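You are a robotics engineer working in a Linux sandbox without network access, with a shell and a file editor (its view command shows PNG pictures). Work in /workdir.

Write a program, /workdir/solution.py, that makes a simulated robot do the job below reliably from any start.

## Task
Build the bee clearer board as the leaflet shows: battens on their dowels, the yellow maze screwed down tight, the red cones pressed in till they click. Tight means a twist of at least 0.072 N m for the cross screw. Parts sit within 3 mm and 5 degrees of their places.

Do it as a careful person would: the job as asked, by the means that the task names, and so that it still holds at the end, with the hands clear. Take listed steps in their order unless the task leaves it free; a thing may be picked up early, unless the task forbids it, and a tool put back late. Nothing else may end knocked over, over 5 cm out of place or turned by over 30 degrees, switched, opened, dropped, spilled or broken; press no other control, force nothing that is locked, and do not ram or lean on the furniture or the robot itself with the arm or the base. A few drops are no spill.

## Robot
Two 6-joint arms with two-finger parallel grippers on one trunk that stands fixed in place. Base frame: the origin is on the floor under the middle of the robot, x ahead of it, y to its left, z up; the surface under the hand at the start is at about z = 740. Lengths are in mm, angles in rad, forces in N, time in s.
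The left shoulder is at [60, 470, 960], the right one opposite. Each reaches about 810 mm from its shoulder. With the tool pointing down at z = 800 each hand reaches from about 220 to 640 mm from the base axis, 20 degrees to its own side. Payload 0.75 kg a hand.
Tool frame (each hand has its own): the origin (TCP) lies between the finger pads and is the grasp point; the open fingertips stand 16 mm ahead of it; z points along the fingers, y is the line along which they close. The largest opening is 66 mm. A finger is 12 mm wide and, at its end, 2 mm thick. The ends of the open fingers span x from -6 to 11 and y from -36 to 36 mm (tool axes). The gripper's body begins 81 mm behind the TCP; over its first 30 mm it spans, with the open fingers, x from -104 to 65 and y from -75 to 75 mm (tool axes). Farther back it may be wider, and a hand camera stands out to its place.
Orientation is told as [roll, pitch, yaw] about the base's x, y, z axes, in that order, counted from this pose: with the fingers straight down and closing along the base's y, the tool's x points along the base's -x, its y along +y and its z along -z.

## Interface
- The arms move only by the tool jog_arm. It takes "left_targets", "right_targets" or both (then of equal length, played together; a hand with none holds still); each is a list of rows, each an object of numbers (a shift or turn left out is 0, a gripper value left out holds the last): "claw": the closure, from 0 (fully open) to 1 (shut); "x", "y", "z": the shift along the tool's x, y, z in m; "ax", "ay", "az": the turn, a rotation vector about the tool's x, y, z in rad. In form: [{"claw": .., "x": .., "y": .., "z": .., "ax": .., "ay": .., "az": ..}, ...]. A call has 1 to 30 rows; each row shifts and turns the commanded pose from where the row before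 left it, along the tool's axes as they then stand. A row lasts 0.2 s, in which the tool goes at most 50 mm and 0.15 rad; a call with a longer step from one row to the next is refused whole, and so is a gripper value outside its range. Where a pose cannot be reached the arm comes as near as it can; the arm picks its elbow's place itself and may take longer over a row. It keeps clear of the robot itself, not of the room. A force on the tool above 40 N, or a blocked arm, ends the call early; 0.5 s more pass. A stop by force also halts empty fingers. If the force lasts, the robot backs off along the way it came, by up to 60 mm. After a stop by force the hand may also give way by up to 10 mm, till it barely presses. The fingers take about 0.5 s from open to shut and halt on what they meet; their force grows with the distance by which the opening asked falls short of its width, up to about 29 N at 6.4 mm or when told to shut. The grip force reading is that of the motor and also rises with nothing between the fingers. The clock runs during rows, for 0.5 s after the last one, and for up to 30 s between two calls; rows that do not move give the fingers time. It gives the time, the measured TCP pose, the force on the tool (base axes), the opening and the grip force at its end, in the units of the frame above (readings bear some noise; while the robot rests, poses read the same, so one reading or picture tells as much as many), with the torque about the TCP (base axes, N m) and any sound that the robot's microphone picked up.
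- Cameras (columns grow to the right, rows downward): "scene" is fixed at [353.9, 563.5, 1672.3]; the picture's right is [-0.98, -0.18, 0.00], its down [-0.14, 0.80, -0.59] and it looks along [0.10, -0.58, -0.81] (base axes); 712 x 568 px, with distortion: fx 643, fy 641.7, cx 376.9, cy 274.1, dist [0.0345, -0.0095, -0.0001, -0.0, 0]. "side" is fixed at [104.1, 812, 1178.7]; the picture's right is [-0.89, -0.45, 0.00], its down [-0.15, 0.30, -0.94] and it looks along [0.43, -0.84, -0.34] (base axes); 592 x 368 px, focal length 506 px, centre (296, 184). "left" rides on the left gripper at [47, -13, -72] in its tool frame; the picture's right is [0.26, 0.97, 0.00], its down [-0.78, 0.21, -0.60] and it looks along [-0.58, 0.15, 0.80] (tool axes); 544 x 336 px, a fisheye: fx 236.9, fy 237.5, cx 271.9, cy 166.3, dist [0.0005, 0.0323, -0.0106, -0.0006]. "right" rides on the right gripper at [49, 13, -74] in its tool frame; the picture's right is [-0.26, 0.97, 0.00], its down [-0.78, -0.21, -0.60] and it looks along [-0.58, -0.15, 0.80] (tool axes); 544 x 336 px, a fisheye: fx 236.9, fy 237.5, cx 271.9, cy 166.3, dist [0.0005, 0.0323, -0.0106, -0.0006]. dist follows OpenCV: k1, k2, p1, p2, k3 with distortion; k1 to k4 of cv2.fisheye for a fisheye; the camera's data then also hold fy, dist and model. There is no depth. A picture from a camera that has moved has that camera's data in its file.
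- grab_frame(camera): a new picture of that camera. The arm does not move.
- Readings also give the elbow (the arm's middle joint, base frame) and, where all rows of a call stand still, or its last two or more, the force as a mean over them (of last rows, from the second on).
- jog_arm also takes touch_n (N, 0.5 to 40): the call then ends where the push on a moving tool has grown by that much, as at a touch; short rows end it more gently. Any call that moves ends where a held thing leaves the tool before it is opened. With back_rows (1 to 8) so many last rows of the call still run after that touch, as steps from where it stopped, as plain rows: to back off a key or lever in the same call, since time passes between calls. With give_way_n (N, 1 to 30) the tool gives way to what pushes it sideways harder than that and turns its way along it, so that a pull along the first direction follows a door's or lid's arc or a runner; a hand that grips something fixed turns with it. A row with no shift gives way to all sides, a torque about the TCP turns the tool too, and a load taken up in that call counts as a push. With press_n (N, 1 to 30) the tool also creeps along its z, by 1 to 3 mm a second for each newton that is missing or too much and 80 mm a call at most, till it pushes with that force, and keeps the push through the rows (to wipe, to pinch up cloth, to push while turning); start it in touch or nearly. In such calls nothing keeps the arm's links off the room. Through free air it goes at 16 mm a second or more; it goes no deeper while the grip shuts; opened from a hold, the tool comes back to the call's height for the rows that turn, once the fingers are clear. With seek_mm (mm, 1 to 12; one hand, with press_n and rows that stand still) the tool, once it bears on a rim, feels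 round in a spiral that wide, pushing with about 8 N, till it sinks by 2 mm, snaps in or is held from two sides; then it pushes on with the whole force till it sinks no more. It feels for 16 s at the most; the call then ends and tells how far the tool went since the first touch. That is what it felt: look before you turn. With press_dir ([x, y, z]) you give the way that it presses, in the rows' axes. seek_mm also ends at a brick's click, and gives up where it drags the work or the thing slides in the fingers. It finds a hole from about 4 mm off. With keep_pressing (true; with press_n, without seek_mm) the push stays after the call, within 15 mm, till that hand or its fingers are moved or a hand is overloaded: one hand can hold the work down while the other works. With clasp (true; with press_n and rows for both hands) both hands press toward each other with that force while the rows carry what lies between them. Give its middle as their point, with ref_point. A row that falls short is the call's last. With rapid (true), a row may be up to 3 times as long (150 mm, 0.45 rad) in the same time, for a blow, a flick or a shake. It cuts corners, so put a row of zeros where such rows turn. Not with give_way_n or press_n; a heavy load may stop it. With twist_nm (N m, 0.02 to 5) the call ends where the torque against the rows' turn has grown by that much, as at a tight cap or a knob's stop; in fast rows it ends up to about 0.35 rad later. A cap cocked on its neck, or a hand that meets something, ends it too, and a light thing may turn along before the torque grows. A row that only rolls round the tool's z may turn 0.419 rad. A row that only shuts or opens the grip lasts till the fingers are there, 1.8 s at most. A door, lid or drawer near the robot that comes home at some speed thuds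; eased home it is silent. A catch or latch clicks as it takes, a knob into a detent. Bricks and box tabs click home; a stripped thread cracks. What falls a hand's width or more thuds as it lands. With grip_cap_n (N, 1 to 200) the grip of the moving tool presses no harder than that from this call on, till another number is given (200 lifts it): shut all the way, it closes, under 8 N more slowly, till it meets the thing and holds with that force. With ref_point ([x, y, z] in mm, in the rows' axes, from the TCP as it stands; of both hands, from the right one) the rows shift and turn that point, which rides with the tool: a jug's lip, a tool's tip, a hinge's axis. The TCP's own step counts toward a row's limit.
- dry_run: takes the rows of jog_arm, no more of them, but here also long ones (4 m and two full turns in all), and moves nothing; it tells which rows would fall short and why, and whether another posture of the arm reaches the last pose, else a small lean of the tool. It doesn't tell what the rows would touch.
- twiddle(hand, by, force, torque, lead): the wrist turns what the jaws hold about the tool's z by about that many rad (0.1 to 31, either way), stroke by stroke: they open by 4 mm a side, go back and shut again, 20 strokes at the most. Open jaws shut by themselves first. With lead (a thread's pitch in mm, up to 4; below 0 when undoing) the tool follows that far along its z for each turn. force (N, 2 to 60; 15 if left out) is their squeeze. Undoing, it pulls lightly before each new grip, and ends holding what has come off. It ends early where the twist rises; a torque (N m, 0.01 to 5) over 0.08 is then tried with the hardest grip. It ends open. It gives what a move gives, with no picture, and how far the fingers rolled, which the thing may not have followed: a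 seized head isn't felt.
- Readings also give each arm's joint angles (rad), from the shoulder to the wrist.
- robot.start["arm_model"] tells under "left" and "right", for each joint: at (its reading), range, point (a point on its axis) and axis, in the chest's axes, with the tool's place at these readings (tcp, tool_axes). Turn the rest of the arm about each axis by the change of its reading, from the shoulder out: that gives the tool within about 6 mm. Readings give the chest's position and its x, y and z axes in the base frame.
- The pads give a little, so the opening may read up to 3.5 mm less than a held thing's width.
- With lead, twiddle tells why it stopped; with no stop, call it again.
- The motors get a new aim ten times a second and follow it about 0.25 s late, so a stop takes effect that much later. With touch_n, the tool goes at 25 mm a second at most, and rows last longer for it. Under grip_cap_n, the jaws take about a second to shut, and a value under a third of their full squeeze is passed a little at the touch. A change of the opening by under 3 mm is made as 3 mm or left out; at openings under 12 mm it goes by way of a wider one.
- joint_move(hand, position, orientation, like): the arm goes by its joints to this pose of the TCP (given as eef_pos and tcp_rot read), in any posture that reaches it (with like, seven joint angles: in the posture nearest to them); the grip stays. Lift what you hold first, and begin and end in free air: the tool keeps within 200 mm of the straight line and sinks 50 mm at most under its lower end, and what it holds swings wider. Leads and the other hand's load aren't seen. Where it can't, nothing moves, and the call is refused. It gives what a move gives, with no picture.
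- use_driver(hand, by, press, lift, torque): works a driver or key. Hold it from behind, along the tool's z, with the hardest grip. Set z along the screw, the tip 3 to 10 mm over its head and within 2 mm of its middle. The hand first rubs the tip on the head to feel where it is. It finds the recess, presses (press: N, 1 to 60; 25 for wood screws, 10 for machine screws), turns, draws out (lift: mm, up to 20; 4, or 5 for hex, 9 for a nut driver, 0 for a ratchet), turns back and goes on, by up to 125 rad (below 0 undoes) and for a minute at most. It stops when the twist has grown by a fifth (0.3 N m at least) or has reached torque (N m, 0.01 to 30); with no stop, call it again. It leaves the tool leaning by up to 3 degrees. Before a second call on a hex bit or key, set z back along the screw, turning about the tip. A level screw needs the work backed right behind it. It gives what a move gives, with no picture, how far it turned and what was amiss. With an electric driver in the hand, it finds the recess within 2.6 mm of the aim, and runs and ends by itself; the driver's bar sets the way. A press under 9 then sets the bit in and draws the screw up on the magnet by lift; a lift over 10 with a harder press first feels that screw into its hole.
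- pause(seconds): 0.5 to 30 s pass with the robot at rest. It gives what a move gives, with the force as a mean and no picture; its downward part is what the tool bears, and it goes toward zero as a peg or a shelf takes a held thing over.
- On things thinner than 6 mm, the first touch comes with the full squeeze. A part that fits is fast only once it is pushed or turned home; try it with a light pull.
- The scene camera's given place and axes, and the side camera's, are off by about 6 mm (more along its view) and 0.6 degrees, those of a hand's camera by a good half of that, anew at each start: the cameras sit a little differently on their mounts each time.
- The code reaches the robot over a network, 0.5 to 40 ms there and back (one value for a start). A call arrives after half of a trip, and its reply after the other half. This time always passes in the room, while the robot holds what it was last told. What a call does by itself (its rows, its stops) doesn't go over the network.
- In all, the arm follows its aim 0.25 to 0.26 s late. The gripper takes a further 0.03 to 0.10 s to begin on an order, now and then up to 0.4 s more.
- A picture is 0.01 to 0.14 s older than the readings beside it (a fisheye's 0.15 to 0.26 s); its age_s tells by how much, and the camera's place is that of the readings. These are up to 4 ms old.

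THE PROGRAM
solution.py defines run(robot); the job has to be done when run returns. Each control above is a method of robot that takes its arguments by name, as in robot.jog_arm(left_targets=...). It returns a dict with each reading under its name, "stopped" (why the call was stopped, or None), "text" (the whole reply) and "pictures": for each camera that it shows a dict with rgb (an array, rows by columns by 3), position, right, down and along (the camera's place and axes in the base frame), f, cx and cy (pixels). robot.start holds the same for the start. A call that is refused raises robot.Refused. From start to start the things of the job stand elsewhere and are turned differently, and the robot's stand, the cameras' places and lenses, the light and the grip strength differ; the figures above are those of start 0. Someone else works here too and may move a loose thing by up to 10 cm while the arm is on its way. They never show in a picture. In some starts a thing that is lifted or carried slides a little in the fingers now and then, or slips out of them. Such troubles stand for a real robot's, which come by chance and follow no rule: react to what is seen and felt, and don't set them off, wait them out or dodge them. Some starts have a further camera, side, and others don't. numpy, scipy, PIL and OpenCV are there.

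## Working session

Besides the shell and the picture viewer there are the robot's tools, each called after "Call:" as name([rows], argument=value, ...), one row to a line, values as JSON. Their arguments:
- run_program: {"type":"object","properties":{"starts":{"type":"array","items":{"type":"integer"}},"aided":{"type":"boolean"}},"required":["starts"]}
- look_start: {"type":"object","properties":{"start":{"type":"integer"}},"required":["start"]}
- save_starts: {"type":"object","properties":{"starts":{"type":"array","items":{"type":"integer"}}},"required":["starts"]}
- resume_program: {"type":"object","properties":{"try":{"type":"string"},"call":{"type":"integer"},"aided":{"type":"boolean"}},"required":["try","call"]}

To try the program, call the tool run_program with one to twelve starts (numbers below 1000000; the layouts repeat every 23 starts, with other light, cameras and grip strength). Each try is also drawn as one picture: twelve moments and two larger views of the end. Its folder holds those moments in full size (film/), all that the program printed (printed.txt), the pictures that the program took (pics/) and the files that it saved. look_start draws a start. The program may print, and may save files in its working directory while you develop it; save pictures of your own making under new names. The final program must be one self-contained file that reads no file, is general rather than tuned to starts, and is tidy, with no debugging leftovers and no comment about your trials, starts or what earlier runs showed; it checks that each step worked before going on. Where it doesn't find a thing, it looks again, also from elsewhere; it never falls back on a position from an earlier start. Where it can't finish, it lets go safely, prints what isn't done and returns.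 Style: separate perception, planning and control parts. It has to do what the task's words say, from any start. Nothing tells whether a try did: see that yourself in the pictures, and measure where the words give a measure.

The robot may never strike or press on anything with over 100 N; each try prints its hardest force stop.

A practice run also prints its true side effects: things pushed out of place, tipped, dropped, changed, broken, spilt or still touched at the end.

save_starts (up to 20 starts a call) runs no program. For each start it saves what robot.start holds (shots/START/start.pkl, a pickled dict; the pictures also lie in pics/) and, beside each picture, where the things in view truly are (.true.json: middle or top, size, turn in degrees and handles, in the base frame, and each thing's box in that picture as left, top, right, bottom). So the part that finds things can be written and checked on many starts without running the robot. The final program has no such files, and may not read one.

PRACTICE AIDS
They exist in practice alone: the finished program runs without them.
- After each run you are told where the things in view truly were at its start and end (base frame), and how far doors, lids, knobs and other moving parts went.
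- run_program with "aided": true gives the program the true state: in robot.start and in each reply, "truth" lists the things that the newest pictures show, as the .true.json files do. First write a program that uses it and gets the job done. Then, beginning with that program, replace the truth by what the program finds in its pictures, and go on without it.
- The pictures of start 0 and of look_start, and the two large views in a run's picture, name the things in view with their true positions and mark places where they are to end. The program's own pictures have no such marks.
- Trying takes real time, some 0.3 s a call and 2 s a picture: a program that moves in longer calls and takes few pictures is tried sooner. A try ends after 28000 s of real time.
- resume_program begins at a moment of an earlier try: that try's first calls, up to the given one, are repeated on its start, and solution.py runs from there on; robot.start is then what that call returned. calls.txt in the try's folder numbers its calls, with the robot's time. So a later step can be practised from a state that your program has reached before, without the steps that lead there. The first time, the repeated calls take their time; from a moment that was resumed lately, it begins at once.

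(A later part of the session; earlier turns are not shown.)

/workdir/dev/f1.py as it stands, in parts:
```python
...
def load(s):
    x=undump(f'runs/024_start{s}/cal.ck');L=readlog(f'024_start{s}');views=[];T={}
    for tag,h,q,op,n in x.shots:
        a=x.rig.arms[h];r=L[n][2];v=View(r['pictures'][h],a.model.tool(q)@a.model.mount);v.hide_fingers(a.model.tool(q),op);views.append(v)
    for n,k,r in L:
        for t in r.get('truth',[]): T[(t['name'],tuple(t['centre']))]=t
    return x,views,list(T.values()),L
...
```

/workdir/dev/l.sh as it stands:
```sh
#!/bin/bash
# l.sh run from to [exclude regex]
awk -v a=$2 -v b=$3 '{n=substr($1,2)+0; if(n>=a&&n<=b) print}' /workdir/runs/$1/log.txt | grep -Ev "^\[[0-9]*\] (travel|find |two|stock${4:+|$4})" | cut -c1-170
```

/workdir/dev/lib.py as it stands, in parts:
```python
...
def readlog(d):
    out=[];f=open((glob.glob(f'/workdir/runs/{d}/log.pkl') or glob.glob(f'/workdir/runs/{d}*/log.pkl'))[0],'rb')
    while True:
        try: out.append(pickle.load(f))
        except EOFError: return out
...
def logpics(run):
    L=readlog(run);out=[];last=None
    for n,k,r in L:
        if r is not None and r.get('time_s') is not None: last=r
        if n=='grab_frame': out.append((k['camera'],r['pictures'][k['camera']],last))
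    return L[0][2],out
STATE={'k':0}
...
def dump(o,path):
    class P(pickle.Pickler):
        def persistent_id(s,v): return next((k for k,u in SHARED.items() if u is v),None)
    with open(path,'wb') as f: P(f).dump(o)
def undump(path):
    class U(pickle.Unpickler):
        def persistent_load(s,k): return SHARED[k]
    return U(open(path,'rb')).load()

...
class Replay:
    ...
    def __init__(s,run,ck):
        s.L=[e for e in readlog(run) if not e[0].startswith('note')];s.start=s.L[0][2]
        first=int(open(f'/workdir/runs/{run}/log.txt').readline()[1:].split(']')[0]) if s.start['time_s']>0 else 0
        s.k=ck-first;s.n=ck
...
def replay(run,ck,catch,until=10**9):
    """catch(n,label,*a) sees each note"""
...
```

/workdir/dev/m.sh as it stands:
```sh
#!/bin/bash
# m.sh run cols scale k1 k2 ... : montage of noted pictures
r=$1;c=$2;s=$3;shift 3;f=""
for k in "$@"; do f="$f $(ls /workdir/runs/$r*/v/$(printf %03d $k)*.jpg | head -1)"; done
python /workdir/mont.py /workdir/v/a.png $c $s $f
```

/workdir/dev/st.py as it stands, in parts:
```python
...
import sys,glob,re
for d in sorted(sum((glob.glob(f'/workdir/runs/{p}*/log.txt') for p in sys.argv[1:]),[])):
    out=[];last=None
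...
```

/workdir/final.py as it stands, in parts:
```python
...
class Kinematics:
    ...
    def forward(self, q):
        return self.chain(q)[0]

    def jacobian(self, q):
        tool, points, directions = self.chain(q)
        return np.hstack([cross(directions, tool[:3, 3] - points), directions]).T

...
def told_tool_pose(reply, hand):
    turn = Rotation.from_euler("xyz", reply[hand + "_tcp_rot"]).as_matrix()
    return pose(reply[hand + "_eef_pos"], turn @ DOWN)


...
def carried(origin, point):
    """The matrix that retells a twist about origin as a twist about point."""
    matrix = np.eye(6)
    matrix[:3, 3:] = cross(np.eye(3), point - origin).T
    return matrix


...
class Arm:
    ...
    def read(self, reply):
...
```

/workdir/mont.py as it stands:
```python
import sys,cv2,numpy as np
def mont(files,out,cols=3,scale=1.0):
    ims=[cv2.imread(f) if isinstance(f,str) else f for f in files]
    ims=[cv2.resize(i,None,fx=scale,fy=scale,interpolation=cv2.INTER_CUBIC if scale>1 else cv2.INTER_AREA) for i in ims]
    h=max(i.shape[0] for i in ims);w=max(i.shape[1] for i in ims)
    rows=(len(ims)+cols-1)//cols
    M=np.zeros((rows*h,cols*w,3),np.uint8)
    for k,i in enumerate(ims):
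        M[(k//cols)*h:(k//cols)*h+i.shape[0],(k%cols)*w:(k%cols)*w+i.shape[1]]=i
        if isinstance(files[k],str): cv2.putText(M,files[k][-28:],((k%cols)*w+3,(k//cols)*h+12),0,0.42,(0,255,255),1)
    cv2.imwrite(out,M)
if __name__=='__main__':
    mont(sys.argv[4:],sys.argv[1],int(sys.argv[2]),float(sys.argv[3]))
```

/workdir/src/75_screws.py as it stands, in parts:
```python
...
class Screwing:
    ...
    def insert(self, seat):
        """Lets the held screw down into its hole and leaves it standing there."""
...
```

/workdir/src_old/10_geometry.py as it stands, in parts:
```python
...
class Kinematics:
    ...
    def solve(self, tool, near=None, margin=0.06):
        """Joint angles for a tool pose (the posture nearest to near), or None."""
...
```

```bash
cd /workdir && bash dev/l.sh 063_start70 256 462 "board|maze" | cut -c1-110; bash dev/l.sh 063_start85 830 843; bash dev/l.sh 063_start85 163 167
```

```text
[256] CK t=439 cpu=63 wall=564
[256] WORK right screw (622.2 -509.9 759.6)
[256] fit right 0.05 3.95
[258] screw block #82 0.97 82 w0.84 (0.2 2.0 0.7 -2.7 -0.8 -0.5)
[260] reached (0.6 -0.1 -0.5 -3.2 -3.5 4.5)
[261] shut 7.80 33.00
[265] screw #85 0.45 10 w0.16 (0.1 -0.5 0.1 5.9 1.7 0.0)
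[265] screw #86 0.93 21 w0.87 (-0.9 1.8 4.1 -71.9 134.9 -10.0)
[267] touch 2.64 (0.8 -0.2 9.0)
[267] screw #89 0.45 11 w0.22 (0.5 -0.9 0.0 22.7 10.8 -0.0)
[273] peck (-0.2 -0.2 0.0) (0.1 -0.1 0.4)
[278] peck (-0.2 0.3 0.0) (0.5 0.7 -0.0)
[281] peck (-0.1 -0.0 0.0) (0.6 0.6 -0.1)
[284] screw #92 0.52 12 w0.29 (0.5 -0.9 0.2 10.6 1.7 1.6)
[284] screw #93 0.98 20 w0.86 (0.6 -1.1 0.5 -346.9 -85.2 -52.7)
[286] touch 0.29 (-1.4 -0.9 10.1)
[286] screw #96 0.95 20 w0.81 (0.0 -0.1 0.0 -4.0 2.2 -0.0)
[291] peck (-0.1 -0.4 0.0) (-0.7 -1.0 -1.1)
[297] peck (-0.3 0.2 0.0) (0.4 0.2 -1.1)
[304] peck (0.0 -0.3 0.0) (-0.4 1.0 -1.2)
[307] screw #99 0.88 18 w0.68 (0.1 -0.2 0.1 -3.8 -0.1 -0.2)
[307] screw #100 0.95 20 w0.81 (0.0 -0.2 0.6 -16.8 -1.5 -1.5)
[309] touch -1.15 (-2.4 -2.9 10.7)
[309] screw #103 0.95 20 w0.81 (-0.1 -0.0 0.0 -7.0 -1.8 -0.0)
[317] peck (-0.1 0.3 0.0) (0.6 0.9 0.2)
[325] peck (1.0 0.2 0.0) (0.2 0.1 0.3)
[333] peck (0.2 0.4 0.0) (0.2 0.5 0.4)
[337] screw #106 0.95 20 w0.81 (-0.0 0.0 0.1 -8.6 -1.6 -1.2)
[339] touch 0.17 (-1.6 -2.1 10.3)
[339] screw #109 0.95 20 w0.81 (0.0 -0.0 0.0 -4.2 0.6 -0.0)
[345] peck (-0.1 -0.3 0.0) (1.3 0.1 0.1)
[352] peck (-0.0 0.2 0.0) (0.1 0.2 0.1)
[355] peck (-0.3 -0.3 0.0) (0.0 -0.3 0.3)
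[359] screw #112 0.95 20 w0.81 (-0.0 -0.0 0.1 -5.1 -0.9 -0.7)
[361] touch -0.11 (-1.9 -2.0 12.7)
[361] screw #115 0.95 20 w0.81 (-0.0 -0.0 0.0 -3.4 -0.7 -0.0)
[370] peck (0.8 -0.0 0.0) (0.7 1.0 0.4)
[378] peck (0.8 0.3 0.0) (2.2 0.3 0.5)
[382] peck (0.2 0.3 0.0) (-0.1 1.8 0.6)
[385] screw #118 0.95 19 w0.79 (0.0 0.0 0.1 -2.7 -0.4 -0.3)
[387] touch 0.14 (-1.7 -0.6 9.1)
[387] screw #121 1.00 20 w0.89 (-0.1 0.0 0.0 -4.8 -3.6 0.0)
[391] peck (0.3 -0.2 0.0) (1.6 0.3 0.1)
[399] peck (-0.9 0.1 0.0) (-0.4 -0.3 0.0)
[404] peck (-0.0 0.0 0.0) (-0.5 0.4 0.3)
[407] screw #124 1.00 21 w0.89 (0.0 0.1 0.2 -4.8 -1.7 -1.0)
[409] touch 0.01 (-2.1 -1.5 10.1)
[409] screw #127 1.00 20 w0.89 (-0.1 -0.0 0.0 -1.9 -3.9 -0.0)
[414] peck (-0.4 0.0 0.0) (0.0 0.1 0.2)
[422] peck (0.3 0.8 0.0) (0.9 0.8 0.1)
[428] peck (0.3 0.2 0.0) (-0.1 0.2 0.1)
[432] screw #130 1.00 21 w0.89 (0.0 -0.0 0.1 -2.4 -0.9 -0.5)
[434] touch 0.07 (-2.7 -3.2 11.8)
[434] screw #133 1.00 21 w0.89 (-0.0 0.0 0.0 -2.9 -2.0 -0.0)
[441] peck (0.4 0.1 0.0) (0.1 0.4 0.1)
[447] peck (-0.3 -0.0 0.0) (0.2 -0.1 -0.0)
[454] peck (-0.2 -0.2 0.0) (0.8 0.3 -0.1)
[455] MISHAP the screw does not go into its hole
[460] CK t=658 cpu=73 wall=858
[830] HEARD heard: snap
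[830] press 22 (336.4 -290.2 768.3) (2.4 2.6 17.4) True
[833] CK t=1414 cpu=103 wall=1702
[836] board #195 0.78 175 w0.54 (0.9 -1.9 -1.2 2.2 -1.3 -1.4)
[836] short batten #196 0.80 64 w0.77 (-1.3 -0.2 2.3 4.4 48.2 12.5)
[836] sits short batten (2.6 4.8)
[838] board #197 0.93 179 w0.89 (-0.4 2.0 -0.1 -0.2 1.5 -2.0)
[838] short batten #198 1.00 124 w0.96 (-0.1 -0.6 2.9 -5.0 31.0 7.1)
[838] sits short batten (0.1 0.4)
[841] board #199 0.99 217 w0.94 (0.5 1.0 -0.6 -1.6 0.6 2.2)
[841] short batten #200 0.96 71 w0.94 (0.0 -0.2 0.3 -3.3 1.7 0.1)
[841] sits short batten (0.1 0.1)
[842] CK t=1435 cpu=104 wall=1716
[843] END t=1438 cpu=104 wall=1717
[163] home (2.4 -2.0 4.2 2.4 -2.2 5.6) (2.0 -4.5 -2.5)
[167] board #62 0.83 151 w0.77 (0.6 -1.2 -0.4 1.2 -2.2 8.8)
[167] short batten #63 1.00 119 w0.95 (0.5 -0.8 3.1 -17.3 36.1 9.4)
[167] sits short batten (0.3 0.7)
```

```bash
cd /workdir && python - <<'E'
import cv2,glob,numpy as np
ims=[]
for k in (85,86,89,93,96,100,109,133):
    f=glob.glob(f'/workdir/runs/063_start70/v/{k:03d}*.jpg')[0];im=cv2.imread(f)[70:220,200:340]
    im=cv2.resize(im,None,fx=3,fy=3,interpolation=cv2.INTER_CUBIC);cv2.putText(im,str(k),(5,20),0,0.7,(0,0,255),2);ims.append(im)
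cv2.imwrite('v/a.png',np.vstack([np.hstack(ims[:4]),np.hstack(ims[4:])]))
E
python - <<'E'
import sys;sys.path.insert(0,'/workdir/dev')
from lib import *
L=[e for e in readlog('063_start70') if not e[0].startswith('note')]
for n in list(range(260,270))+[273,278,281,284,286,291,297,304,317,340,400,454]:
    name,k,r=L[n]
    if name=='jog_arm': print(n,np.round(r['right_eef_pos'],1),np.round(r['right_tcp_rot'],2),r['right_gripper_width'],r['right_gripper_force'],(r['stopped'] or '')[:50])
E
```

```text
260 [ 618.3 -509.7  775.7] [ 0.05 -0.04 -0.05] 19.7 0.1 
261 [ 618.3 -507.1  775.4] [ 0.06 -0.04 -0.06] 7.8 33.0 
262 [ 618.7 -505.7  805.4] [ 0.07 -0.04 -0.05] 7.8 32.6 
263 [ 388.9 -177.5  808.2] [-0.04 -0.05 -1.38] 7.8 33.1 
264 [ 391.  -176.7  797.3] [-0.04 -0.04 -1.38] 7.8 33.0 
266 [ 394.6 -173.9  789.4] [-0.02 -0.04 -1.38] 8.1 32.5 
268 [ 395.6 -173.2  797.4] [-0.01 -0.03 -1.37] 8.1 33.2 
269 [ 392.2 -197.   796.5] [ 0.11 -0.   -1.38] 8.1 33.5 
273 [ 391.5 -196.1  788.6] [ 0.11 -0.01 -1.37] 8.1 33.5 
278 [ 392.  -195.3  788.3] [ 0.11 -0.01 -1.37] 8.1 33.1 
281 [ 392.  -195.9  788.2] [ 0.11 -0.01 -1.38] 8.1 32.6 
291 [ 393.2 -197.7  788.9] [ 0.12  0.36 -1.33] 8.1 32.9 
297 [ 392.8 -197.3  788.9] [ 0.14  0.37 -1.32] 8.1 32.8 
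304 [ 393.9 -197.   788.9] [ 0.13  0.37 -1.32] 8.1 32.6 
317 [ 393.8 -194.8  788.9] [ 0.13  0.38 -1.34] 8.1 33.4 
340 [ 395.1 -176.8  796.3] [ 0.15  0.39 -1.32] 8.1 33.0 
400 [ 394.6 -196.8  793.7] [ 0.13  0.4  -1.34] 8.1 32.7 
454 [ 395.5 -198.4  788.5] [ 0.12  0.42 -1.34] 8.1 33.1 
```

View /workdir/v/a.png

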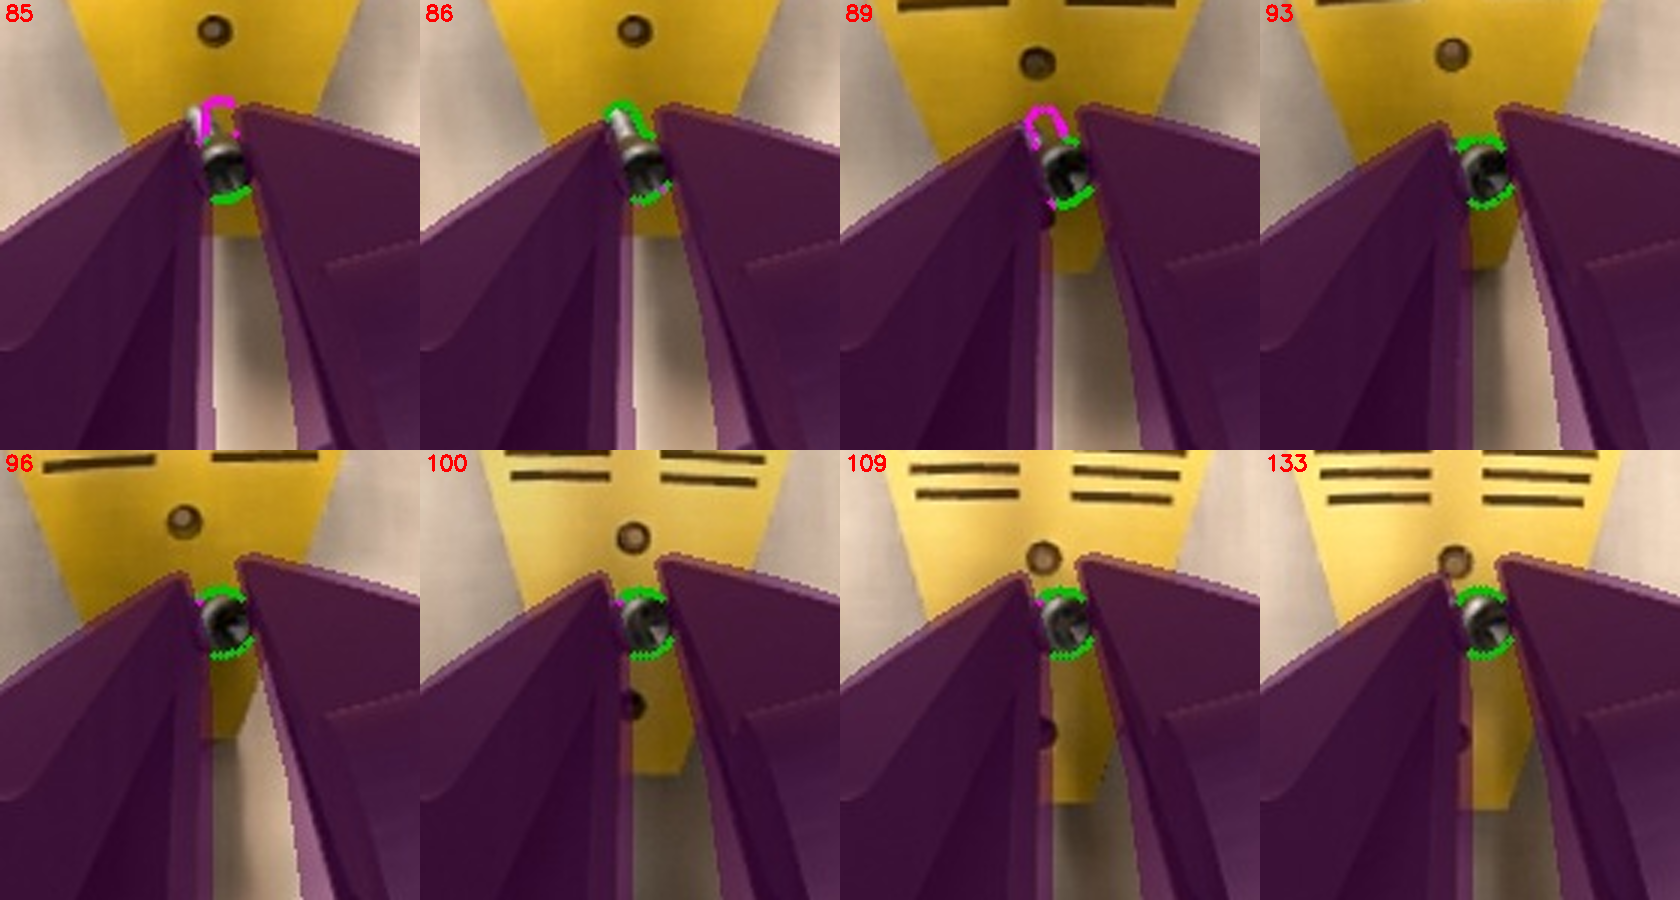

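```bash
cd /workdir && cat > dev/sp.py <<'E'
"""screw picks: sideways draw at shutting, first in-hand fit, pecks"""
import sys;sys.path.insert(0,'/workdir/dev')
from lib import *
import re
for d in sorted(sum((glob.glob(f'/workdir/runs/{p}*') for p in sys.argv[1:]),[])):
    run=d.split('/')[-1];T=open(d+'/log.txt').read().split('\n');L=None;first=int(T[0][1:].split(']')[0])
    for i,l in enumerate(T):
        if 'WORK' in l and 'screw' in l:
            seg=list(itertools.takewhile(lambda s:'] CK' not in s,T[i+1:]))
            shut=next((s for s in seg if '] shut' in s),None)
            if not shut: continue
            if L is None: L=[{k:v for k,v in e[2].items() if k!='pictures'} for e in readlog(run) if not e[0].startswith('note')]
            n=int(shut[1:].split(']')[0])-first;a,b=L[n-1],L[n]
            if 'right_eef_pos' not in a: a=L[n-2]
            t=told_tool_pose(a,'right');dr=t[:3,:3].T@(np.array(b['right_eef_pos'])-a['right_eef_pos'])
            fits=[s for s in seg if '] screw #' in s];f=fits[0] if float(fits[0].split()[3])>0.88 or len(fits)<2 else fits[1]
            blk=next(s for s in seg if 'block #' in s)
            print(run[:3],run[9:],n+first,'lean',next(s for s in seg if '] fit' in s).split()[-1][:2],'draw',dr,shut.split()[2],'blk',blk.split()[4],blk.split()[6],'|',' '.join(f.split()[3:]).replace('.0 ',' '),'p',sum('] peck' in s for s in seg))
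E
python dev/sp.py 061 063
```

```text
061 80 277 lean 15 draw [-0.05  2.18 -0.36] 8.00 blk 0.98 w0.88 | 0.72 17 w0.59 (-1.7 5.4 -2.5 71 -77.3 -27.8) p 1
061 80 302 lean 15 draw [-0.    0.1  -0.01] 8.00 blk 0.93 w0.67 | 1.00 23 w0.96 (2 -0.1 0.8 -3.1 -38.2 -3.5) p 1
061 82 250 lean 15 draw [ 0.32  0.3  -0.39] 8.00 blk 0.96 w0.83 | 0.97 25 w0.93 (-0.4 0.5 0.2 32.9 67.2 1.7) p 2
061 82 279 lean 15 draw [ 0.86  0.57 -0.33] 8.00 blk 0.94 w0.73 | 0.98 26 w0.94 (-0.9 -0.6 -0.5 32.2 -68.7 -1.6) p 3
061 83 246 lean 3. draw [ 0.17  1.48 -0.25] 7.90 blk 1.00 w0.95 | 0.94 23 w0.85 (0.4 -1.4 0.3 -33.9 4.8 -2.1) p 1
061 83 267 lean 3. draw [ 0.73  0.43 -0.05] 7.90 blk 0.98 w0.88 | 0.99 21 w0.92 (1.1 -0.2 0.2 -7.4 -28.1 -0.6) p 2
061 84 269 lean 23 draw [-0.7   0.1  -1.44] 8.10 blk 0.95 w0.78 | 0.94 25 w0.84 (0.5 0 -0.3 61.4 51 -2.6) p 3
061 84 309 lean 27 draw [-0.14 -0.3  -0.03] 8.10 blk 0.95 w0.77 | 0.98 23 w0.93 (0.7 0 0.2 23.7 -32.2 -8.4) p 5
061 87 359 lean 27 draw [0.4  0.86 0.19] 8.10 blk 1.00 w0.97 | 0.93 27 w0.89 (-1.3 0.2 -0.4 -50.5 -7.7 -15.9) p 2
061 87 387 lean 27 draw [0.77 0.04 0.15] 7.80 blk 0.96 w0.82 | 0.99 27 w0.95 (1.1 1.4 1.2 97.5 -68.3 -4.2) p 4
061 89 300 lean 27 draw [-0.49  0.9  -0.54] 7.90 blk 1.00 w0.97 | 1.00 26 w0.96 (-0.9 0.9 -0.6 -65.9 -78.9 5.6) p 3
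061 89 341 lean 27 draw [-0.4   0.2  -0.13] 7.90 blk 0.96 w0.82 | 0.89 19 w0.71 (0.7 -0.1 0.2 0.4 -13.6 -6.0) p 1
061 91 305 lean 15 draw [-1.14  1.6  -0.03] 7.80 blk 0.96 w0.83 | 0.95 25 w0.86 (1.3 -0.6 0.2 68.1 -95.3 -31.1) p 1
061 91 329 lean 15 draw [-1.45  0.66 -3.14] 7.70 blk 0.91 w0.63 | 0.96 24 w0.88 (-1.9 -0.3 -0.7 -32.2 -28.4 -6.7) p 2
063 109 256 lean 27 draw [-0.02  0.7   0.12] 7.80 blk 1.00 w0.97 | 0.96 24 w0.90 (-0.1 0.2 -0.1 98.6 88.4 -3.2) p 1
063 109 278 lean 27 draw [0.29 0.4  0.29] 7.80 blk 0.99 w0.92 | 1.00 23 w0.94 (0.4 -0.1 0.1 42.1 -34.4 -4.3) p 2
063 70 261 lean 3. draw [0.14 2.58 0.43] 7.80 blk 0.97 w0.84 | 0.93 21 w0.87 (-0.9 1.8 4.1 -71.9 134.9 -10.0) p 24
063 70 493 lean 3. draw [ 1.09  0.2  -0.63] 7.80 blk 0.98 w0.88 | 0.94 22 w0.85 (0.4 -0.1 0.1 -25.9 -89.6 -3.0) p 1
063 71 283 lean 23 draw [-1.14 -0.17 -2.  ] 7.70 blk 1.00 w0.97 | 1.00 23 w0.96 (0.4 -0.3 -0.4 122.4 117.5 -1.2) p 3
063 71 326 lean 23 draw [ 1.06  0.34 -0.33] 7.90 blk 0.94 w0.72 | 1.00 27 w0.96 (0.2 -0.8 -0.4 73.5 -57.3 -5.8) p 1
063 72 245 lean 11 draw [ 0.23  1.71 -0.13] 7.80 blk 1.00 w0.97 | 0.96 20 w0.89 (1.6 -0.6 -0.3 160.5 -7.2 -9.4) p 4
063 72 300 lean 11 draw [0.48 1.52 0.03] 7.80 blk 0.88 w0.54 | 1.00 20 w0.95 (1.7 -0.3 0.6 -6.3 -80.4 -5.6) p 1
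063 76 245 lean 11 draw [-1.52  1.38 -0.93] 8.20 blk 1.00 w0.97 | 0.94 25 w0.87 (-0.8 -0.1 -0.2 -7.1 -9.1 -0.9) p 1
063 76 268 lean 11 draw [ 0.3   0.41 -0.39] 8.20 blk 0.91 w0.63 | 0.98 27 w0.94 (0.7 -0.1 0.2 1.6 -35.3 -3.6) p 5
063 81 258 lean 11 draw [-0.82  1.93 -0.15] 8.00 blk 0.98 w0.88 | 0.80 19 w0.68 (-2.6 1.3 4.1 -82.3 34.1 -4.6) p 1
063 81 284 lean 11 draw [-0.25  0.41 -0.24] 8.00 blk 0.92 w0.67 | 0.97 22 w0.92 (-0.2 -0.1 -0 -11.1 -33.7 1.6) p 1
063 85 275 lean 0. draw [ 1.37 -0.77 -0.35] 7.80 blk 0.95 w0.91 | 0.99 18 w0.90 (0.3 0.1 -0 21.2 -46.4 0.0) p 4
063 85 332 lean 0. draw [ 0.54 -0.03 -0.09] 7.80 blk 1.00 w0.97 | 0.98 21 w0.93 (-1.4 0.9 3.8 69.8 -46.6 9.7) p 1
063 88 259 lean 11 draw [-2.2   3.22 -2.62] 8.00 blk 1.00 w0.97 | 0.69 16 w0.54 (0.1 3.6 -3.2 62 -80.9 -18.9) p 3
063 88 298 lean 11 draw [-0.95  0.15  0.32] 8.00 blk 0.92 w0.68 | 0.97 21 w0.91 (0.1 -0.2 0.1 8.2 -20.8 0.7) p 3
```

```bash
cd /workdir && python - <<'E'
import re,glob,numpy as np
rows=[]
for d in sorted(glob.glob('/workdir/runs/06[13]*/log.txt')+glob.glob('/workdir/runs/05[45]*/log.txt')):
    T=open(d).read().split('\n')
    for i,l in enumerate(T):
        if '] sits' in l:
            v=list(map(float,re.search(r'\((.*)\)',T[i-1]).group(1).split()));m=list(map(float,re.search(r'\((.*)\)',l).group(1).split()))
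            name=l.split()[2];half={'short':95,'long':250,'maze':42}[name]
            rows.append((name,max(m),v[2],abs(v[2])+half*np.hypot(v[3],v[4])/1e3 if name!='long' else abs(v[2])+half*abs(v[3])/1e3,d.split('/')[-2],l.split()[0],T[i-1].split('#')[1]))
for name in ('long','short','maze'):
    R=[r for r in rows if r[0]==name];print(name,len(R),'across',np.percentile([r[1] for r in R],[50,90,97]).round(1),'height',np.percentile([r[3] for r in R],[50,90,97]).round(1))
    for r in sorted(R,key=lambda r:-r[3])[:12 if name=='short' else 4]: print('  %.1f %.1f'%(r[1],r[3]),*r[4:])
E
bash dev/m.sh 063_start70 1 2 82
```

```text
long 112 across [0.3 0.5 0.7] height [0.4 1.  1.4]
  0.4 1.9 063_start109 [158] 60 0.97 92 w0.71 (0.3 -0.2 -0.0 7.5 -0.9 1.1)
  0.6 1.8 055_start55 [70] 30 0.99 51 w0.90 (0.3 -0.3 -0.7 -4.4 -1.5 -2.8)
  0.5 1.6 055_start52 [70] 30 0.98 57 w0.85 (0.4 -0.3 -0.6 -4.1 -1.8 -2.8)
  0.5 1.5 061_start80 [181] 63 1.00 62 w0.94 (0.3 -0.2 -0.6 -3.7 -1.6 -1.2)
short 108 across [0.3 4.8 7.4] height [1.7 8.1 8.9]
  6.5 9.2 061_start87 [289] 115 0.97 139 w0.88 (0.4 1.6 5.9 -22.0 -26.6 11.1)
  7.5 9.2 061_start87 [285] 111 0.82 88 w0.79 (0.5 1.7 3.9 25.5 -49.3 18.2)
  7.3 9.1 061_start87 [291] 117 0.84 88 w0.81 (0.4 1.6 3.8 23.5 -50.3 17.0)
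  7.0 8.9 061_start87 [224] 74 0.83 88 w0.80 (0.3 1.6 3.4 19.4 -54.7 13.0)
  4.8 8.9 054_start53 [201] 67 0.97 134 w0.86 (-0.4 1.2 3.9 -36.9 -37.6 15.5)
  6.4 8.9 061_start87 [222] 72 0.98 140 w0.91 (0.5 1.6 5.5 -19.7 -29.6 12.0)
  6.6 8.9 061_start87 [283] 109 0.98 140 w0.93 (0.6 1.6 5.5 -18.8 -30.1 11.9)
  7.4 8.7 061_start87 [226] 76 0.92 79 w0.90 (1.6 1.9 3.0 31.1 -50.7 15.9)
  7.4 8.6 061_start87 [293] 119 0.89 76 w0.88 (1.5 1.8 3.1 28.5 -50.1 16.4)
  7.4 8.6 061_start87 [287] 113 0.91 77 w0.89 (1.5 1.8 3.1 27.9 -50.2 17.0)
  9.7 8.5 054_start53 [258] 104 0.91 76 w0.90 (0.9 3.1 3.7 -9.8 -49.9 39.4)
  4.5 7.9 054_start53 [254] 99 0.98 135 w0.87 (-0.3 0.9 3.2 -31.1 -37.9 15.0)
maze 25 across [0.4 0.6 0.8] height [0.7 1.1 1.4]
  0.9 1.5 054_start47 [251] 81 0.87 89 w0.80 (0.5 0.8 -0.8 -15.0 -9.4 -4.3)
  0.5 1.4 054_start53 [316] 124 0.82 79 w0.73 (0.4 0.5 -0.6 -17.8 -4.9 -5.2)
  0.5 1.1 055_start56 [264] 89 0.93 98 w0.85 (0.6 0.1 -0.7 -1.0 -9.4 1.5)
  0.3 1.0 061_start89 [292] 90 0.95 97 w0.88 (0.5 0.0 -0.7 -0.5 -7.8 -0.9)
```

View /workdir/v/a.png

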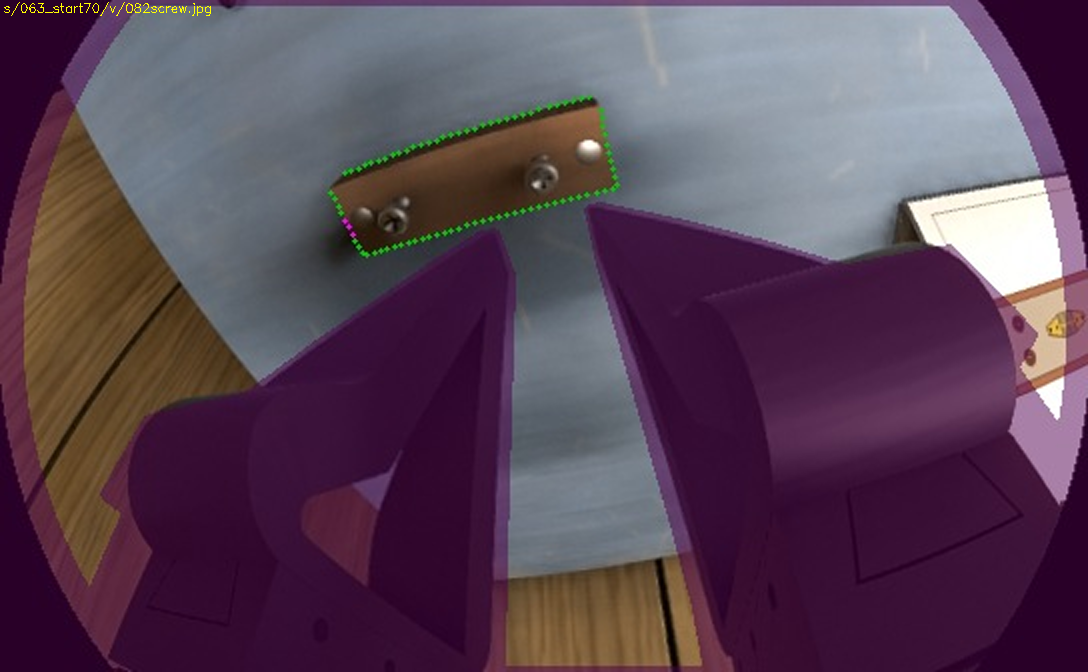

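```bash
cd /workdir && sed -n 1,94p src/60_control.py; cat > dev/sp2.py <<'E'
import sys;sys.path.insert(0,'/workdir/dev')
from lib import *
for run,ns in (('063_start70',(261,493)),('063_start88',(259,298)),('061_start80',(277,302)),('063_start81',(258,284))):
    L=[(e[0],e[1],{k:v for k,v in e[2].items() if k!='pictures'}) for e in readlog(run) if not e[0].startswith('note')]
    for n in ns:
        js=[(m,np.array(L[m][2]['right_joint angles'])) for m in range(n-4,n+2) if L[m][0]=='jog_arm']
        print(run,n,'q',js[-2][1])
        for (m0,a),(m,b) in zip(js,js[1:]): print('   ',m,np.delete(b-a,2)*1e3,np.array(L[m][2]['right_force']))
E
python dev/sp2.py
```

```text
# ======================================================================================
# Control: moving the soft arms
# ======================================================================================

class Arm:
    """One arm's readings, its last command, and how far its joints lag behind a command.

    Friction leaves each joint some play round the middle of its lag. A command therefore leads
    the wanted angle by that middle, and by the play in the direction of travel.
    """

    PLAY = np.array([0.0052, 0.0128, 0.006, 0.002, 0.0015, 0.0055])
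    STIFFNESS = np.array([300, 300, 200, 45, 45, 20]) * 1000.0
    LEAST_STEP = np.array([0.003, 0.003, 0.003, 0.0008, 0.0008, 0.003])

    def __init__(self, hand, start):
        self.hand = hand
        self.kinematics = Kinematics(start["arm_model"][hand], np.array(start["chest position"]))
        self.model, self.shoulder = ArmModel(self.kinematics), self.kinematics.shoulder
        self.read(start)
        self.rest_here()

    def rest_here(self):
        """Notes that the command is the measured pose, as it is at first and after a stop."""
        self.aim, self.lag, self.usual_lag = self.q, np.zeros(6), np.zeros(6)

    def read(self, reply):
        weights = np.array([10, 10, 10, 3000, 3000, 3000])
        q = self.kinematics.joints(reply[self.hand + "_joint angles"])
        miss = weights * twist_between(self.kinematics.forward(q), told_tool_pose(reply, self.hand))
        jacobian = weights[:, None] * self.kinematics.jacobian(q)
        self.q = q + np.linalg.solve(jacobian.T @ jacobian + 3000 ** 2 * np.eye(6), jacobian.T @ miss)
        self.opening = reply[self.hand + "_gripper_width"]
        self.force = np.array(reply[self.hand + "_force"])

    @property
    def tool(self):
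        return self.model.tool(self.q)

    frame = tool                            # as the carrier of a part

    def commands_for(self, path):
        """The aims that make the joints follow a path, and their last directions of travel."""
        aims, heading, turning_point = [], np.zeros(6), self.q
        for q in path:
            moves = np.abs(q - turning_point) > 0.0007
            heading = np.where(moves, np.sign(q - turning_point), heading)
            turning_point = np.where(moves, q, turning_point)
            aims.append(q + self.lag + heading * self.PLAY)
        return aims, heading

    def rows_for(self, aims):
        """The rows that take the command through these aims."""
        poses = [self.kinematics.forward(aim) for aim in [self.aim] + aims]
        steps = [inverse(a) @ b for a, b in zip(poses, poses[1:])]
        return [{name: float(value) for name, value in zip(("x", "y", "z", "ax", "ay", "az"), row)}
                for row in np.round([np.r_[step[:3, 3] / 1000, rotvec(step[:3, :3])] for step in steps], 10)]

    def learn_lag(self, before, heading):
        """Learns from a move through free air that began at the angles before."""
        moved, far = (self.q - before) * heading > 0.0004, np.abs(self.q - before).max() > 0.1
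        lag = self.aim - self.q - heading * self.PLAY
        self.lag = self.lag + np.abs(heading) * np.where(moved & ~far, 0.5, 0.7) * (lag - self.lag)
        self.usual_lag = self.usual_lag + moved * (0.5 if far else 0.2) * (lag - self.usual_lag)

    def pressing(self, q, force):
        """The angles to ask for, so that the tool stays at q and pushes with this force."""
        return q + self.kinematics.jacobian(q)[:3].T @ force / self.STIFFNESS

    def misses(self, goal, points):
        """How far points that ride on the tool are from where the goal has them."""
        return apply(goal, points) - apply(self.tool, points)

    def correction(self, goal, points):
        """The angles that mend a small miss; its last part is left to the finer wrist."""
        tool = self.tool
        weights = np.vstack([np.diag([1, 1, 0.6]) @ carried(tool[:3, 3], point)[:3] / np.sqrt(len(points))
                             for point in apply(tool, points)] + [np.eye(6)[3:] * [[50], [50], [100]]])
        miss = weights @ twist_between(tool, goal)
        jacobian = weights @ self.kinematics.jacobian(self.q + self.model.errors[:6])
        used = np.ones(6, bool)
        for least in (self.LEAST_STEP * [1, 1, 1, 0, 0, 0], self.LEAST_STEP, None):
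            step, part = np.zeros(6), jacobian[:, used]
            step[used] = np.linalg.solve(part.T @ part + 30 * np.eye(used.sum()), part.T @ miss)
            if least is not None:
                used &= np.abs(step) >= least
        return self.q + step

    def joints_for(self, tool):
        q = self.model.joints_for(tool)
        if q is None:
            raise Mishap(f"the {self.hand} arm cannot reach {tool[:3, 3].round()}")
        return q

063_start70 261 q [-0.09  0.93  0.    1.05  0.07  1.13 -0.07]
    259 [  8.  41.  29. -14. -70.  10.] [1.6 0.2 1.8]
    260 [-3. 12.  0.  0. -9.  5.] [-0.1 -0.1  1.4]
    261 [ 0.  0.  0. 14.  0. -1.] [ 0.3 -0.4  0.9]
    262 [ -2. -46. -16.   7.  65.   0.] [ 0.3 -0.2 -2.4]
063_start70 493 q [-0.16  0.96  0.    0.99  0.05  1.17  0.13]
    491 [ -3.  21.  18.  -7. -45.  -5.] [1.2 0.  1.1]
    492 [  0.  10.   1.   7. -11.   0.] [-1.3 -0.3  1.5]
    493 [ 0.  0. -3.  2. 11.  1.] [-4.2  0.9 -0.2]
    494 [  0. -40. -25.   0.  75.   0.] [ 1.1 -0.8 -2.6]
063_start88 259 q [0.02 0.98 0.   0.95 0.02 0.98 0.06]
    256 [-2.  0.  0.  2. -7. -4.] [ 4.5  0.5 -1.5]
    257 [ 0. -2. -2.  3. 13. -2.] [-1.   0.6 -2.1]
    258 [  0.   0.   0.   0. -11.  -3.] [-3.1  0.7  0.3]
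    259 [  2.   0. -10.  16.   5.  -5.] [ 1.1  0.3 -0.1]
    260 [ -2. -45. -18.  16.  68.   0.] [ 1.  -0.1 -3.4]
063_start88 298 q [-0.06  0.98  0.    0.96  0.02  0.98 -0.02]
    296 [ -2.   7.   9.  -2. -24.  -2.] [-1.9  0.4  1. ]
    297 [ 0.  5. -2. -2.  5.  0.] [-6.2  0.4  0. ]
    298 [ 0.  0.  0.  2. -4.  0.] [ 5.  -0.8  0.7]
    299 [  0. -47. -15.   0.  67.   0.] [ 5.2 -0.7 -2.1]
061_start80 277 q [ 0.06  0.94  0.    1.04 -0.09  0.89  0.08]
    274 [  0.   0.   2.  -9. -11.   0.] [ 1.9  0.  -0.5]
    275 [0. 0. 3. 5. 0. 2.] [ 5.6  0.4 -0.5]
    276 [ 0.  0.  0.  0.  7. -2.] [-4.2  0.4  0.9]
    277 [ 0.  0. -1. 16.  2.  0.] [-3.6 -0.7 -0.5]
    278 [  0. -42. -25.  12.  70.  -4.] [-0.1  0.1 -3.2]
061_start80 302 q [-0.02  0.94  0.    1.05 -0.07  0.89 -0.02]
    299 [  0.   0.   6. -10.   0.   4.] [ 6.4  0.9 -0.7]
    300 [0. 0. 0. 8. 2. 0.] [-4.6 -0.2  0.2]
    301 [ 0.  2. -4.  0.  0.  0.] [-7.9  0.6  1.4]
    302 [ 0.  0.  0. -1.  0.  0.] [ 4.5  0.1 -0.2]
    303 [  1. -51.  -7.  -2.  63.   5.] [-0.6  0.1 -2.8]
063_start81 258 q [0.01 0.98 0.   0.96 0.04 0.97 0.01]
    255 [  0.  -2.  10.   0. -11.  -4.] [ 9.9  0.2 -2.2]
    256 [ 0. -2.  2.  0.  9. -1.] [ 1.5  0.3 -2.6]
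    257 [ 0.  0.  0.  0. -5.  0.] [-2.  -0.6 -1.6]
    258 [ 2.  0. -2.  7. -4.  0.] [ 0.8 -0.1  0.1]
    259 [  0. -43. -19.   7.  65.   1.] [-0.2 -0.7 -1.8]
063_start81 284 q [-0.07  0.98  0.    0.95  0.06  0.99 -0.08]
    282 [  0.  21.  14.  -9. -42.  -2.] [ 3.2 -0.3  1.3]
    283 [ 0. 14. -1. -7. -7. 11.] [-7.9  0.4  1.3]
    284 [ 0.  0.  0.  2.  2. -4.] [-5.8 -0.5 -0.1]
    285 [  0. -53. -18.   0.  64.   0.] [ 7.7 -0.2 -2.3]
```

```bash
cd /workdir && cat > dev/lg.py <<'E'
import sys;sys.path.insert(0,'/workdir/dev')
from lib import *
def moves(run):
    f=open(f'/workdir/runs/{run}/moves.pkl','rb');M=[]
    while True:
        try: M.append(pickle.load(f))
        except EOFError: return M
job=undump('/workdir/runs/063_start70/ck/256.ck')[0];a=job.arms[1];print(a.hand,'lag',a.lag*1e3,'usual',a.usual_lag*1e3)
def catch(n,l,*x):
    a=STATE['job'].arms[1]
    if l in('travel','reached','shut','sits'): print(n,l,'q',a.q,'aim-q',(a.aim-a.q)*1e3,'lag',a.lag*1e3,'usual',a.usual_lag*1e3)
replay('063_start70',231,catch,263)
print();replay('063_start88',251,catch,261)
E
python dev/lg.py 2>&1 | cut -c1-230; ls runs/063_start70
```

```text
right lag [ 2.3  -9.36 -7.58 11.88  4.92 -3.06] usual [ 2.08 -9.37 -6.42 12.26  3.93 -2.09]
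232 travel q [-0.1   0.66  1.51  0.05  1.18 -0.07] aim-q [-2.89  1.92  0.33 -4.16 -3.69 -1.99] lag [ 1.64 -9.01  4.33  1.19 -1.38  1.22] usual [ 1.57 -8.01  2.49  3.49  0.83 -0.44]
235 reached q [-0.09  0.73  1.52  0.04  1.1  -0.06] aim-q [-3.22  1.43 12.14 -5.86 -6.04  6.91] lag [ -0.14 -10.45   5.05  -0.97  -2.11   3.43] usual [ 0.87 -8.79  3.15  2.16  0.09  0.78]
236 shut q [-0.1   0.73  1.52  0.04  1.1  -0.06] aim-q [ 1.36 -8.87  3.04  1.96  3.13  1.13] lag [ 0.87 -8.79  3.15  2.16  0.09  0.78] usual [ 0.87 -8.79  3.15  2.16  0.09  0.78]
239 travel q [ 0.85  0.77  1.31 -0.08  1.22 -0.64] aim-q [  4.99   5.37 -13.26  14.51   6.88  -5.8 ] lag [ 0.11 -8.2  -4.21 12.2   3.87  1.3 ] usual [ 0.33 -8.35 -2.11  9.34  2.79  1.09]
254 travel q [0.84 0.54 1.56 0.06 1.06 0.95] aim-q [ -2.58 -21.35  -1.88  13.3    3.94   2.72] lag [ 2.3  -9.36 -7.58 11.88  4.92 -3.06] usual [ 2.08 -9.37 -6.42 12.26  3.93 -2.09]
255 sits q [0.84 0.54 1.56 0.06 1.06 0.95] aim-q [ -2.58 -21.35  -1.88  13.3    3.94   2.72] lag [ 2.3  -9.36 -7.58 11.88  4.92 -3.06] usual [ 2.08 -9.37 -6.42 12.26  3.93 -2.09]
257 travel q [-0.09  0.87  1.02  0.07  1.21 -0.08] aim-q [-2.06 -2.36 -2.37 -4.13  0.53 -2.1 ] lag [  2.89 -13.42   0.26   2.07   0.8    1.46] usual [  2.61 -12.26  -1.4   12.26   1.48   0.66]
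260 reached q [-0.09  0.93  1.05  0.06  1.13 -0.07] aim-q [-2.62 -0.23  7.84 -4.45 -6.26  5.93] lag [  1.7  -13.27   0.33   0.52   0.72   2.88] usual [  2.19 -12.43  -1.04   9.61   1.31   1.38]
261 shut q [-0.09  0.93  1.05  0.07  1.13 -0.07] aim-q [  2.17 -12.9   -1.4   -4.17   1.39   1.85] lag [  2.19 -12.43  -1.04   9.61   1.31   1.38] usual [  2.19 -12.43  -1.04   9.61   1.31   1.38]
263 travel q [ 0.74  0.55  1.64 -0.02  1.    2.13] aim-q [ 6.    0.57 -2.6  14.66  4.62 -3.72] lag [  1.22 -13.08  -5.98  14.54   4.75  -5.67] usual [  1.5  -13.48  -4.59  13.13   3.76  -3.92]

252 travel q [0.02 0.91 0.96 0.01 1.05 0.07] aim-q [ -1.83  -6.03   6.81  -3.1   -8.24 -10.07] lag [  3.07 -18.18  10.47   3.98  -0.77  -5.71] usual [  2.92 -17.64   8.8   16.2   -1.61  -6.36]
258 reached q [0.02 0.98 0.96 0.   0.98 0.06] aim-q [  1.12 -19.12  13.39  -6.58 -14.56  -0.61] lag [  1.16 -19.38  13.18  -3.51 -12.76  -4.21] usual [  2.19 -18.28  10.22  13.04  -8.32  -5.63]
259 shut q [0.02 0.98 0.95 0.02 0.98 0.06] aim-q [  1.32 -18.16  19.89  -2.71 -13.85  -1.13] lag [  2.19 -18.28  10.22  13.04  -8.32  -5.63] usual [  2.19 -18.28  10.22  13.04  -8.32  -5.63]
calls.txt
ck
film
film.png
log.pkl
log.txt
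pics
printed.txt
solution.py
v
```

```bash
cd /workdir && cat > dev/lg2.py <<'E'
import sys;sys.path.insert(0,'/workdir/dev')
from lib import *
cv2.setNumThreads(1)
run=sys.argv[1];out=[];old=Arm.learn_lag;rest=Arm.rest_here;ep={'left':0,'right':0}
def spy(s,before,heading):
    out.append((s.hand,ep[s.hand],STATE['job'].rig.robot.n,before,heading,s.aim,s.q,s.lag,s.usual_lag,s.kinematics.jacobian(s.q),s.kinematics.forward(s.q),STATE['job'].hands.hold is not None));old(s,before,heading)
def r2(s): ep[s.hand]+=1;rest(s)
Arm.learn_lag=spy;Arm.rest_here=r2
try: replay(run,0,lambda *a:None)
except Exception as e: print('exc',repr(e))
pickle.dump(out,open(f'/workdir/data/lag_{run}.pk','wb'));print(run,len(out),ep,STATE['job'].rig.robot.n)
E
(python dev/lg2.py 063_start88 & python dev/lg2.py 063_start81; wait; python dev/lg2.py 063_start71 & python dev/lg2.py 063_start76; wait)
cat > dev/lg3.py <<'E'
import sys;sys.path.insert(0,'/workdir/dev')
from lib import *
for p in sorted(glob.glob('/workdir/data/lag_*.pk')):
    D=pickle.load(open(p,'rb'))
    for hand in HANDS:
      for ep in sorted({d[1] for d in D if d[0]==hand}):
        M=[d for d in D if d[0]==hand and d[1]==ep]
        if len(M)<25: continue
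        A=[];y=[];J=[];pred=[]
        for _,_,n,before,heading,aim,q,lag,usual,jac,tool,load in M:
            G=np.linalg.solve(jac,carried(np.array([400,0,900.]),tool[:3,3]))
            for j in range(6):
                if (q-before)[j]*heading[j]>0.004:
                    A.append(np.r_[np.eye(6)[j],G[j]*[1e3,1e3,1e3,1,1,1]]);y.append((aim-q-heading*Arm.PLAY)[j]);J.append(j);pred.append(lag[j])
        A,y,J,pred=map(np.array,(A,y,J,pred));sd=lambda r:np.array([1.48*np.median(np.abs(r[J==j])) for j in range(6)])*1e3
        def fit(A):
            w=np.ones(len(y))
            for _ in range(5): x=np.linalg.solve(A.T*w@A+0.01*np.eye(A.shape[1]),A.T*w@y);w=1/(1+((y-A@x)/0.005)**2)
            return x,y-A@x
        x0,r0=fit(A[:,:6]);x,r=fit(A)
        print(p[-10:-3],hand[0],ep,len(M),'now',sd(y-pred).round(1),'const',sd(r0).round(1),'E',sd(r).round(1),'c',(x[:6]*1e3).round(),'e',(x[6:]*1e3).round())
E
python dev/lg3.py
```

```text
The board is built.
063_start81 399 {'left': 0, 'right': 2} 766
The board is built.
063_start88 413 {'left': 0, 'right': 2} 786
The board is built.
063_start71 393 {'left': 1, 'right': 1} 764
The board is built.
063_start76 431 {'left': 0, 'right': 2} 809
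start71 l 0 111 now [3.9 6.2 7.1 4.3 4.6 5.7] const [3.5 6.8 9.2 7.3 6.4 5.7] E [2.7 5.6 7.9 4.  5.1 4.3] c [  2. -20. -14.   6.   1.  -0.] e [ -3.   2. -12.  16.  16.   2.]
start71 l 1 61 now [3.6 6.5 7.3 3.4 3.5 7.9] const [ 4.9  8.1 20.5  5.4  8.9  7.6] E [3.1 4.1 4.2 2.5 4.4 5.3] c [ -5. -28. -11.  -5.   3.   1.] e [  1.   5. -18.  26.  20.  -7.]
start71 r 0 160 now [2.8 6.  7.5 5.3 6.7 5.9] const [ 2.   7.9  7.3 12.4  7.6  7.4] E [2.7 5.5 6.3 2.8 4.9 4.9] c [  1. -26. -12.   2.   1.   2.] e [ -3.  -4. -15. -19.  18.   1.]
start71 r 1 61 now [4.  3.6 5.3 6.5 4.5 6.7] const [ 3.3  7.   6.2 10.1  5.1  6.7] E [2.2 3.6 3.7 2.7 3.2 4.4] c [ -2. -22.  -5.  -2.  -1.   3.] e [ -3.  -1. -13. -21.  22.  -3.]
start76 l 0 133 now [2.7 4.4 7.  6.  6.6 4.9] const [4.5 6.5 7.1 8.3 7.2 6.2] E [2.5 3.5 4.4 2.8 5.8 4. ] c [  1. -23. -12.  -3.   2.   1.] e [ -3.   3. -14.  22.  16.   1.]
start76 r 0 156 now [2.7 4.4 3.8 4.7 4.5 6.6] const [2.4 4.1 3.3 8.  4.5 5.1] E [2.6 3.5 4.2 3.9 4.5 5.7] c [ -0. -15. -14.  -5.   1.   2.] e [-4. -1. -7. -3. 17. -2.]
start76 r 1 47 now [1.2 3.  5.1 5.1 3.5 4.8] const [0.  2.2 5.9 5.8 2.8 2.7] E [0.  2.  5.8 5.5 2.9 3.1] c [ -1. -23.  -7. -17.  -1.  13.] e [ -2.  -0. -13. -10.  27.  -2.]
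start76 r 2 95 now [2.2 3.1 3.3 4.3 4.2 6.3] const [2.2 4.4 5.8 8.1 6.5 5.9] E [1.6 2.7 2.6 3.5 4.2 3.8] c [ -1. -20.  -6.   1.  -1.  -0.] e [ -2.  -0. -12. -14.  19.  -2.]
start81 l 0 127 now [4.6 5.2 5.1 5.8 5.  6.4] const [3.2 5.3 5.9 6.  5.1 5.4] E [3.1 4.6 5.6 3.5 4.  4.6] c [  1. -26.  -8.   3.   3.   0.] e [ -2.   2. -16.  23.  14.   1.]
start81 r 0 148 now [3.1 5.3 5.  5.6 5.7 5.1] const [3.6 8.  4.9 6.1 5.3 5.5] E [3.8 5.7 4.3 5.3 4.2 6.1] c [ -0. -17. -11.  -8.   3.   3.] e [-4. -1. -7. -3. 17. -2.]
start81 r 1 51 now [3.3 3.1 3.2 6.1 3.6 6.3] const [3.8 2.9 3.3 5.7 4.1 4.8] E [3.8 3.1 2.7 3.4 3.6 3.2] c [  0. -25.  -9.  -7.  -1.  10.] e [ -3.  -0. -15. -22.  27.  -1.]
start81 r 2 73 now [3.  4.9 5.  5.6 6.2 5.6] const [ 4.3  9.7 12.   8.   7.   5.9] E [2.  5.1 3.8 3.3 4.3 4.7] c [ -4. -19.  -9.   0.   0.  -1.] e [ -3.   0. -11. -15.  18.  -6.]
start88 l 0 133 now [3.8 4.8 5.9 5.6 5.4 5.6] const [2.9 6.4 4.7 5.8 5.9 6.8] E [2.6 4.7 5.1 3.1 5.4 4.5] c [  0. -25. -10.  -3.   2.   1.] e [ -2.   3. -18.  26.  15.  -0.]
start88 r 0 160 now [2.4 4.9 5.4 4.4 5.3 5.2] const [2.7 9.3 7.4 8.8 5.8 4.8] E [3.1 4.5 4.6 2.6 4.1 4.1] c [  2. -24. -11.   1.   3.   0.] e [ -5.  -2. -10.  -5.  24.   0.]
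start88 r 1 38 now [2.4 4.4 6.5 5.7 4.4 6.6] const [4.4 3.7 8.1 2.8 5.  7.3] E [2.1 4.3 7.9 3.4 5.1 3.6] c [-12.  -1. -39.   0.  20. -15.] e [ -9.  -1. -11. -18.  16. -16.]
start88 r 2 82 now [3.9 4.7 5.7 5.9 4.5 5.2] const [3.6 7.9 8.1 8.3 5.9 8. ] E [2.9 3.1 4.3 3.5 4.8 3.7] c [ -5. -22.  -3.   0.  -1.   0.] e [ -1.   1. -11. -15.  17.  -5.]
```

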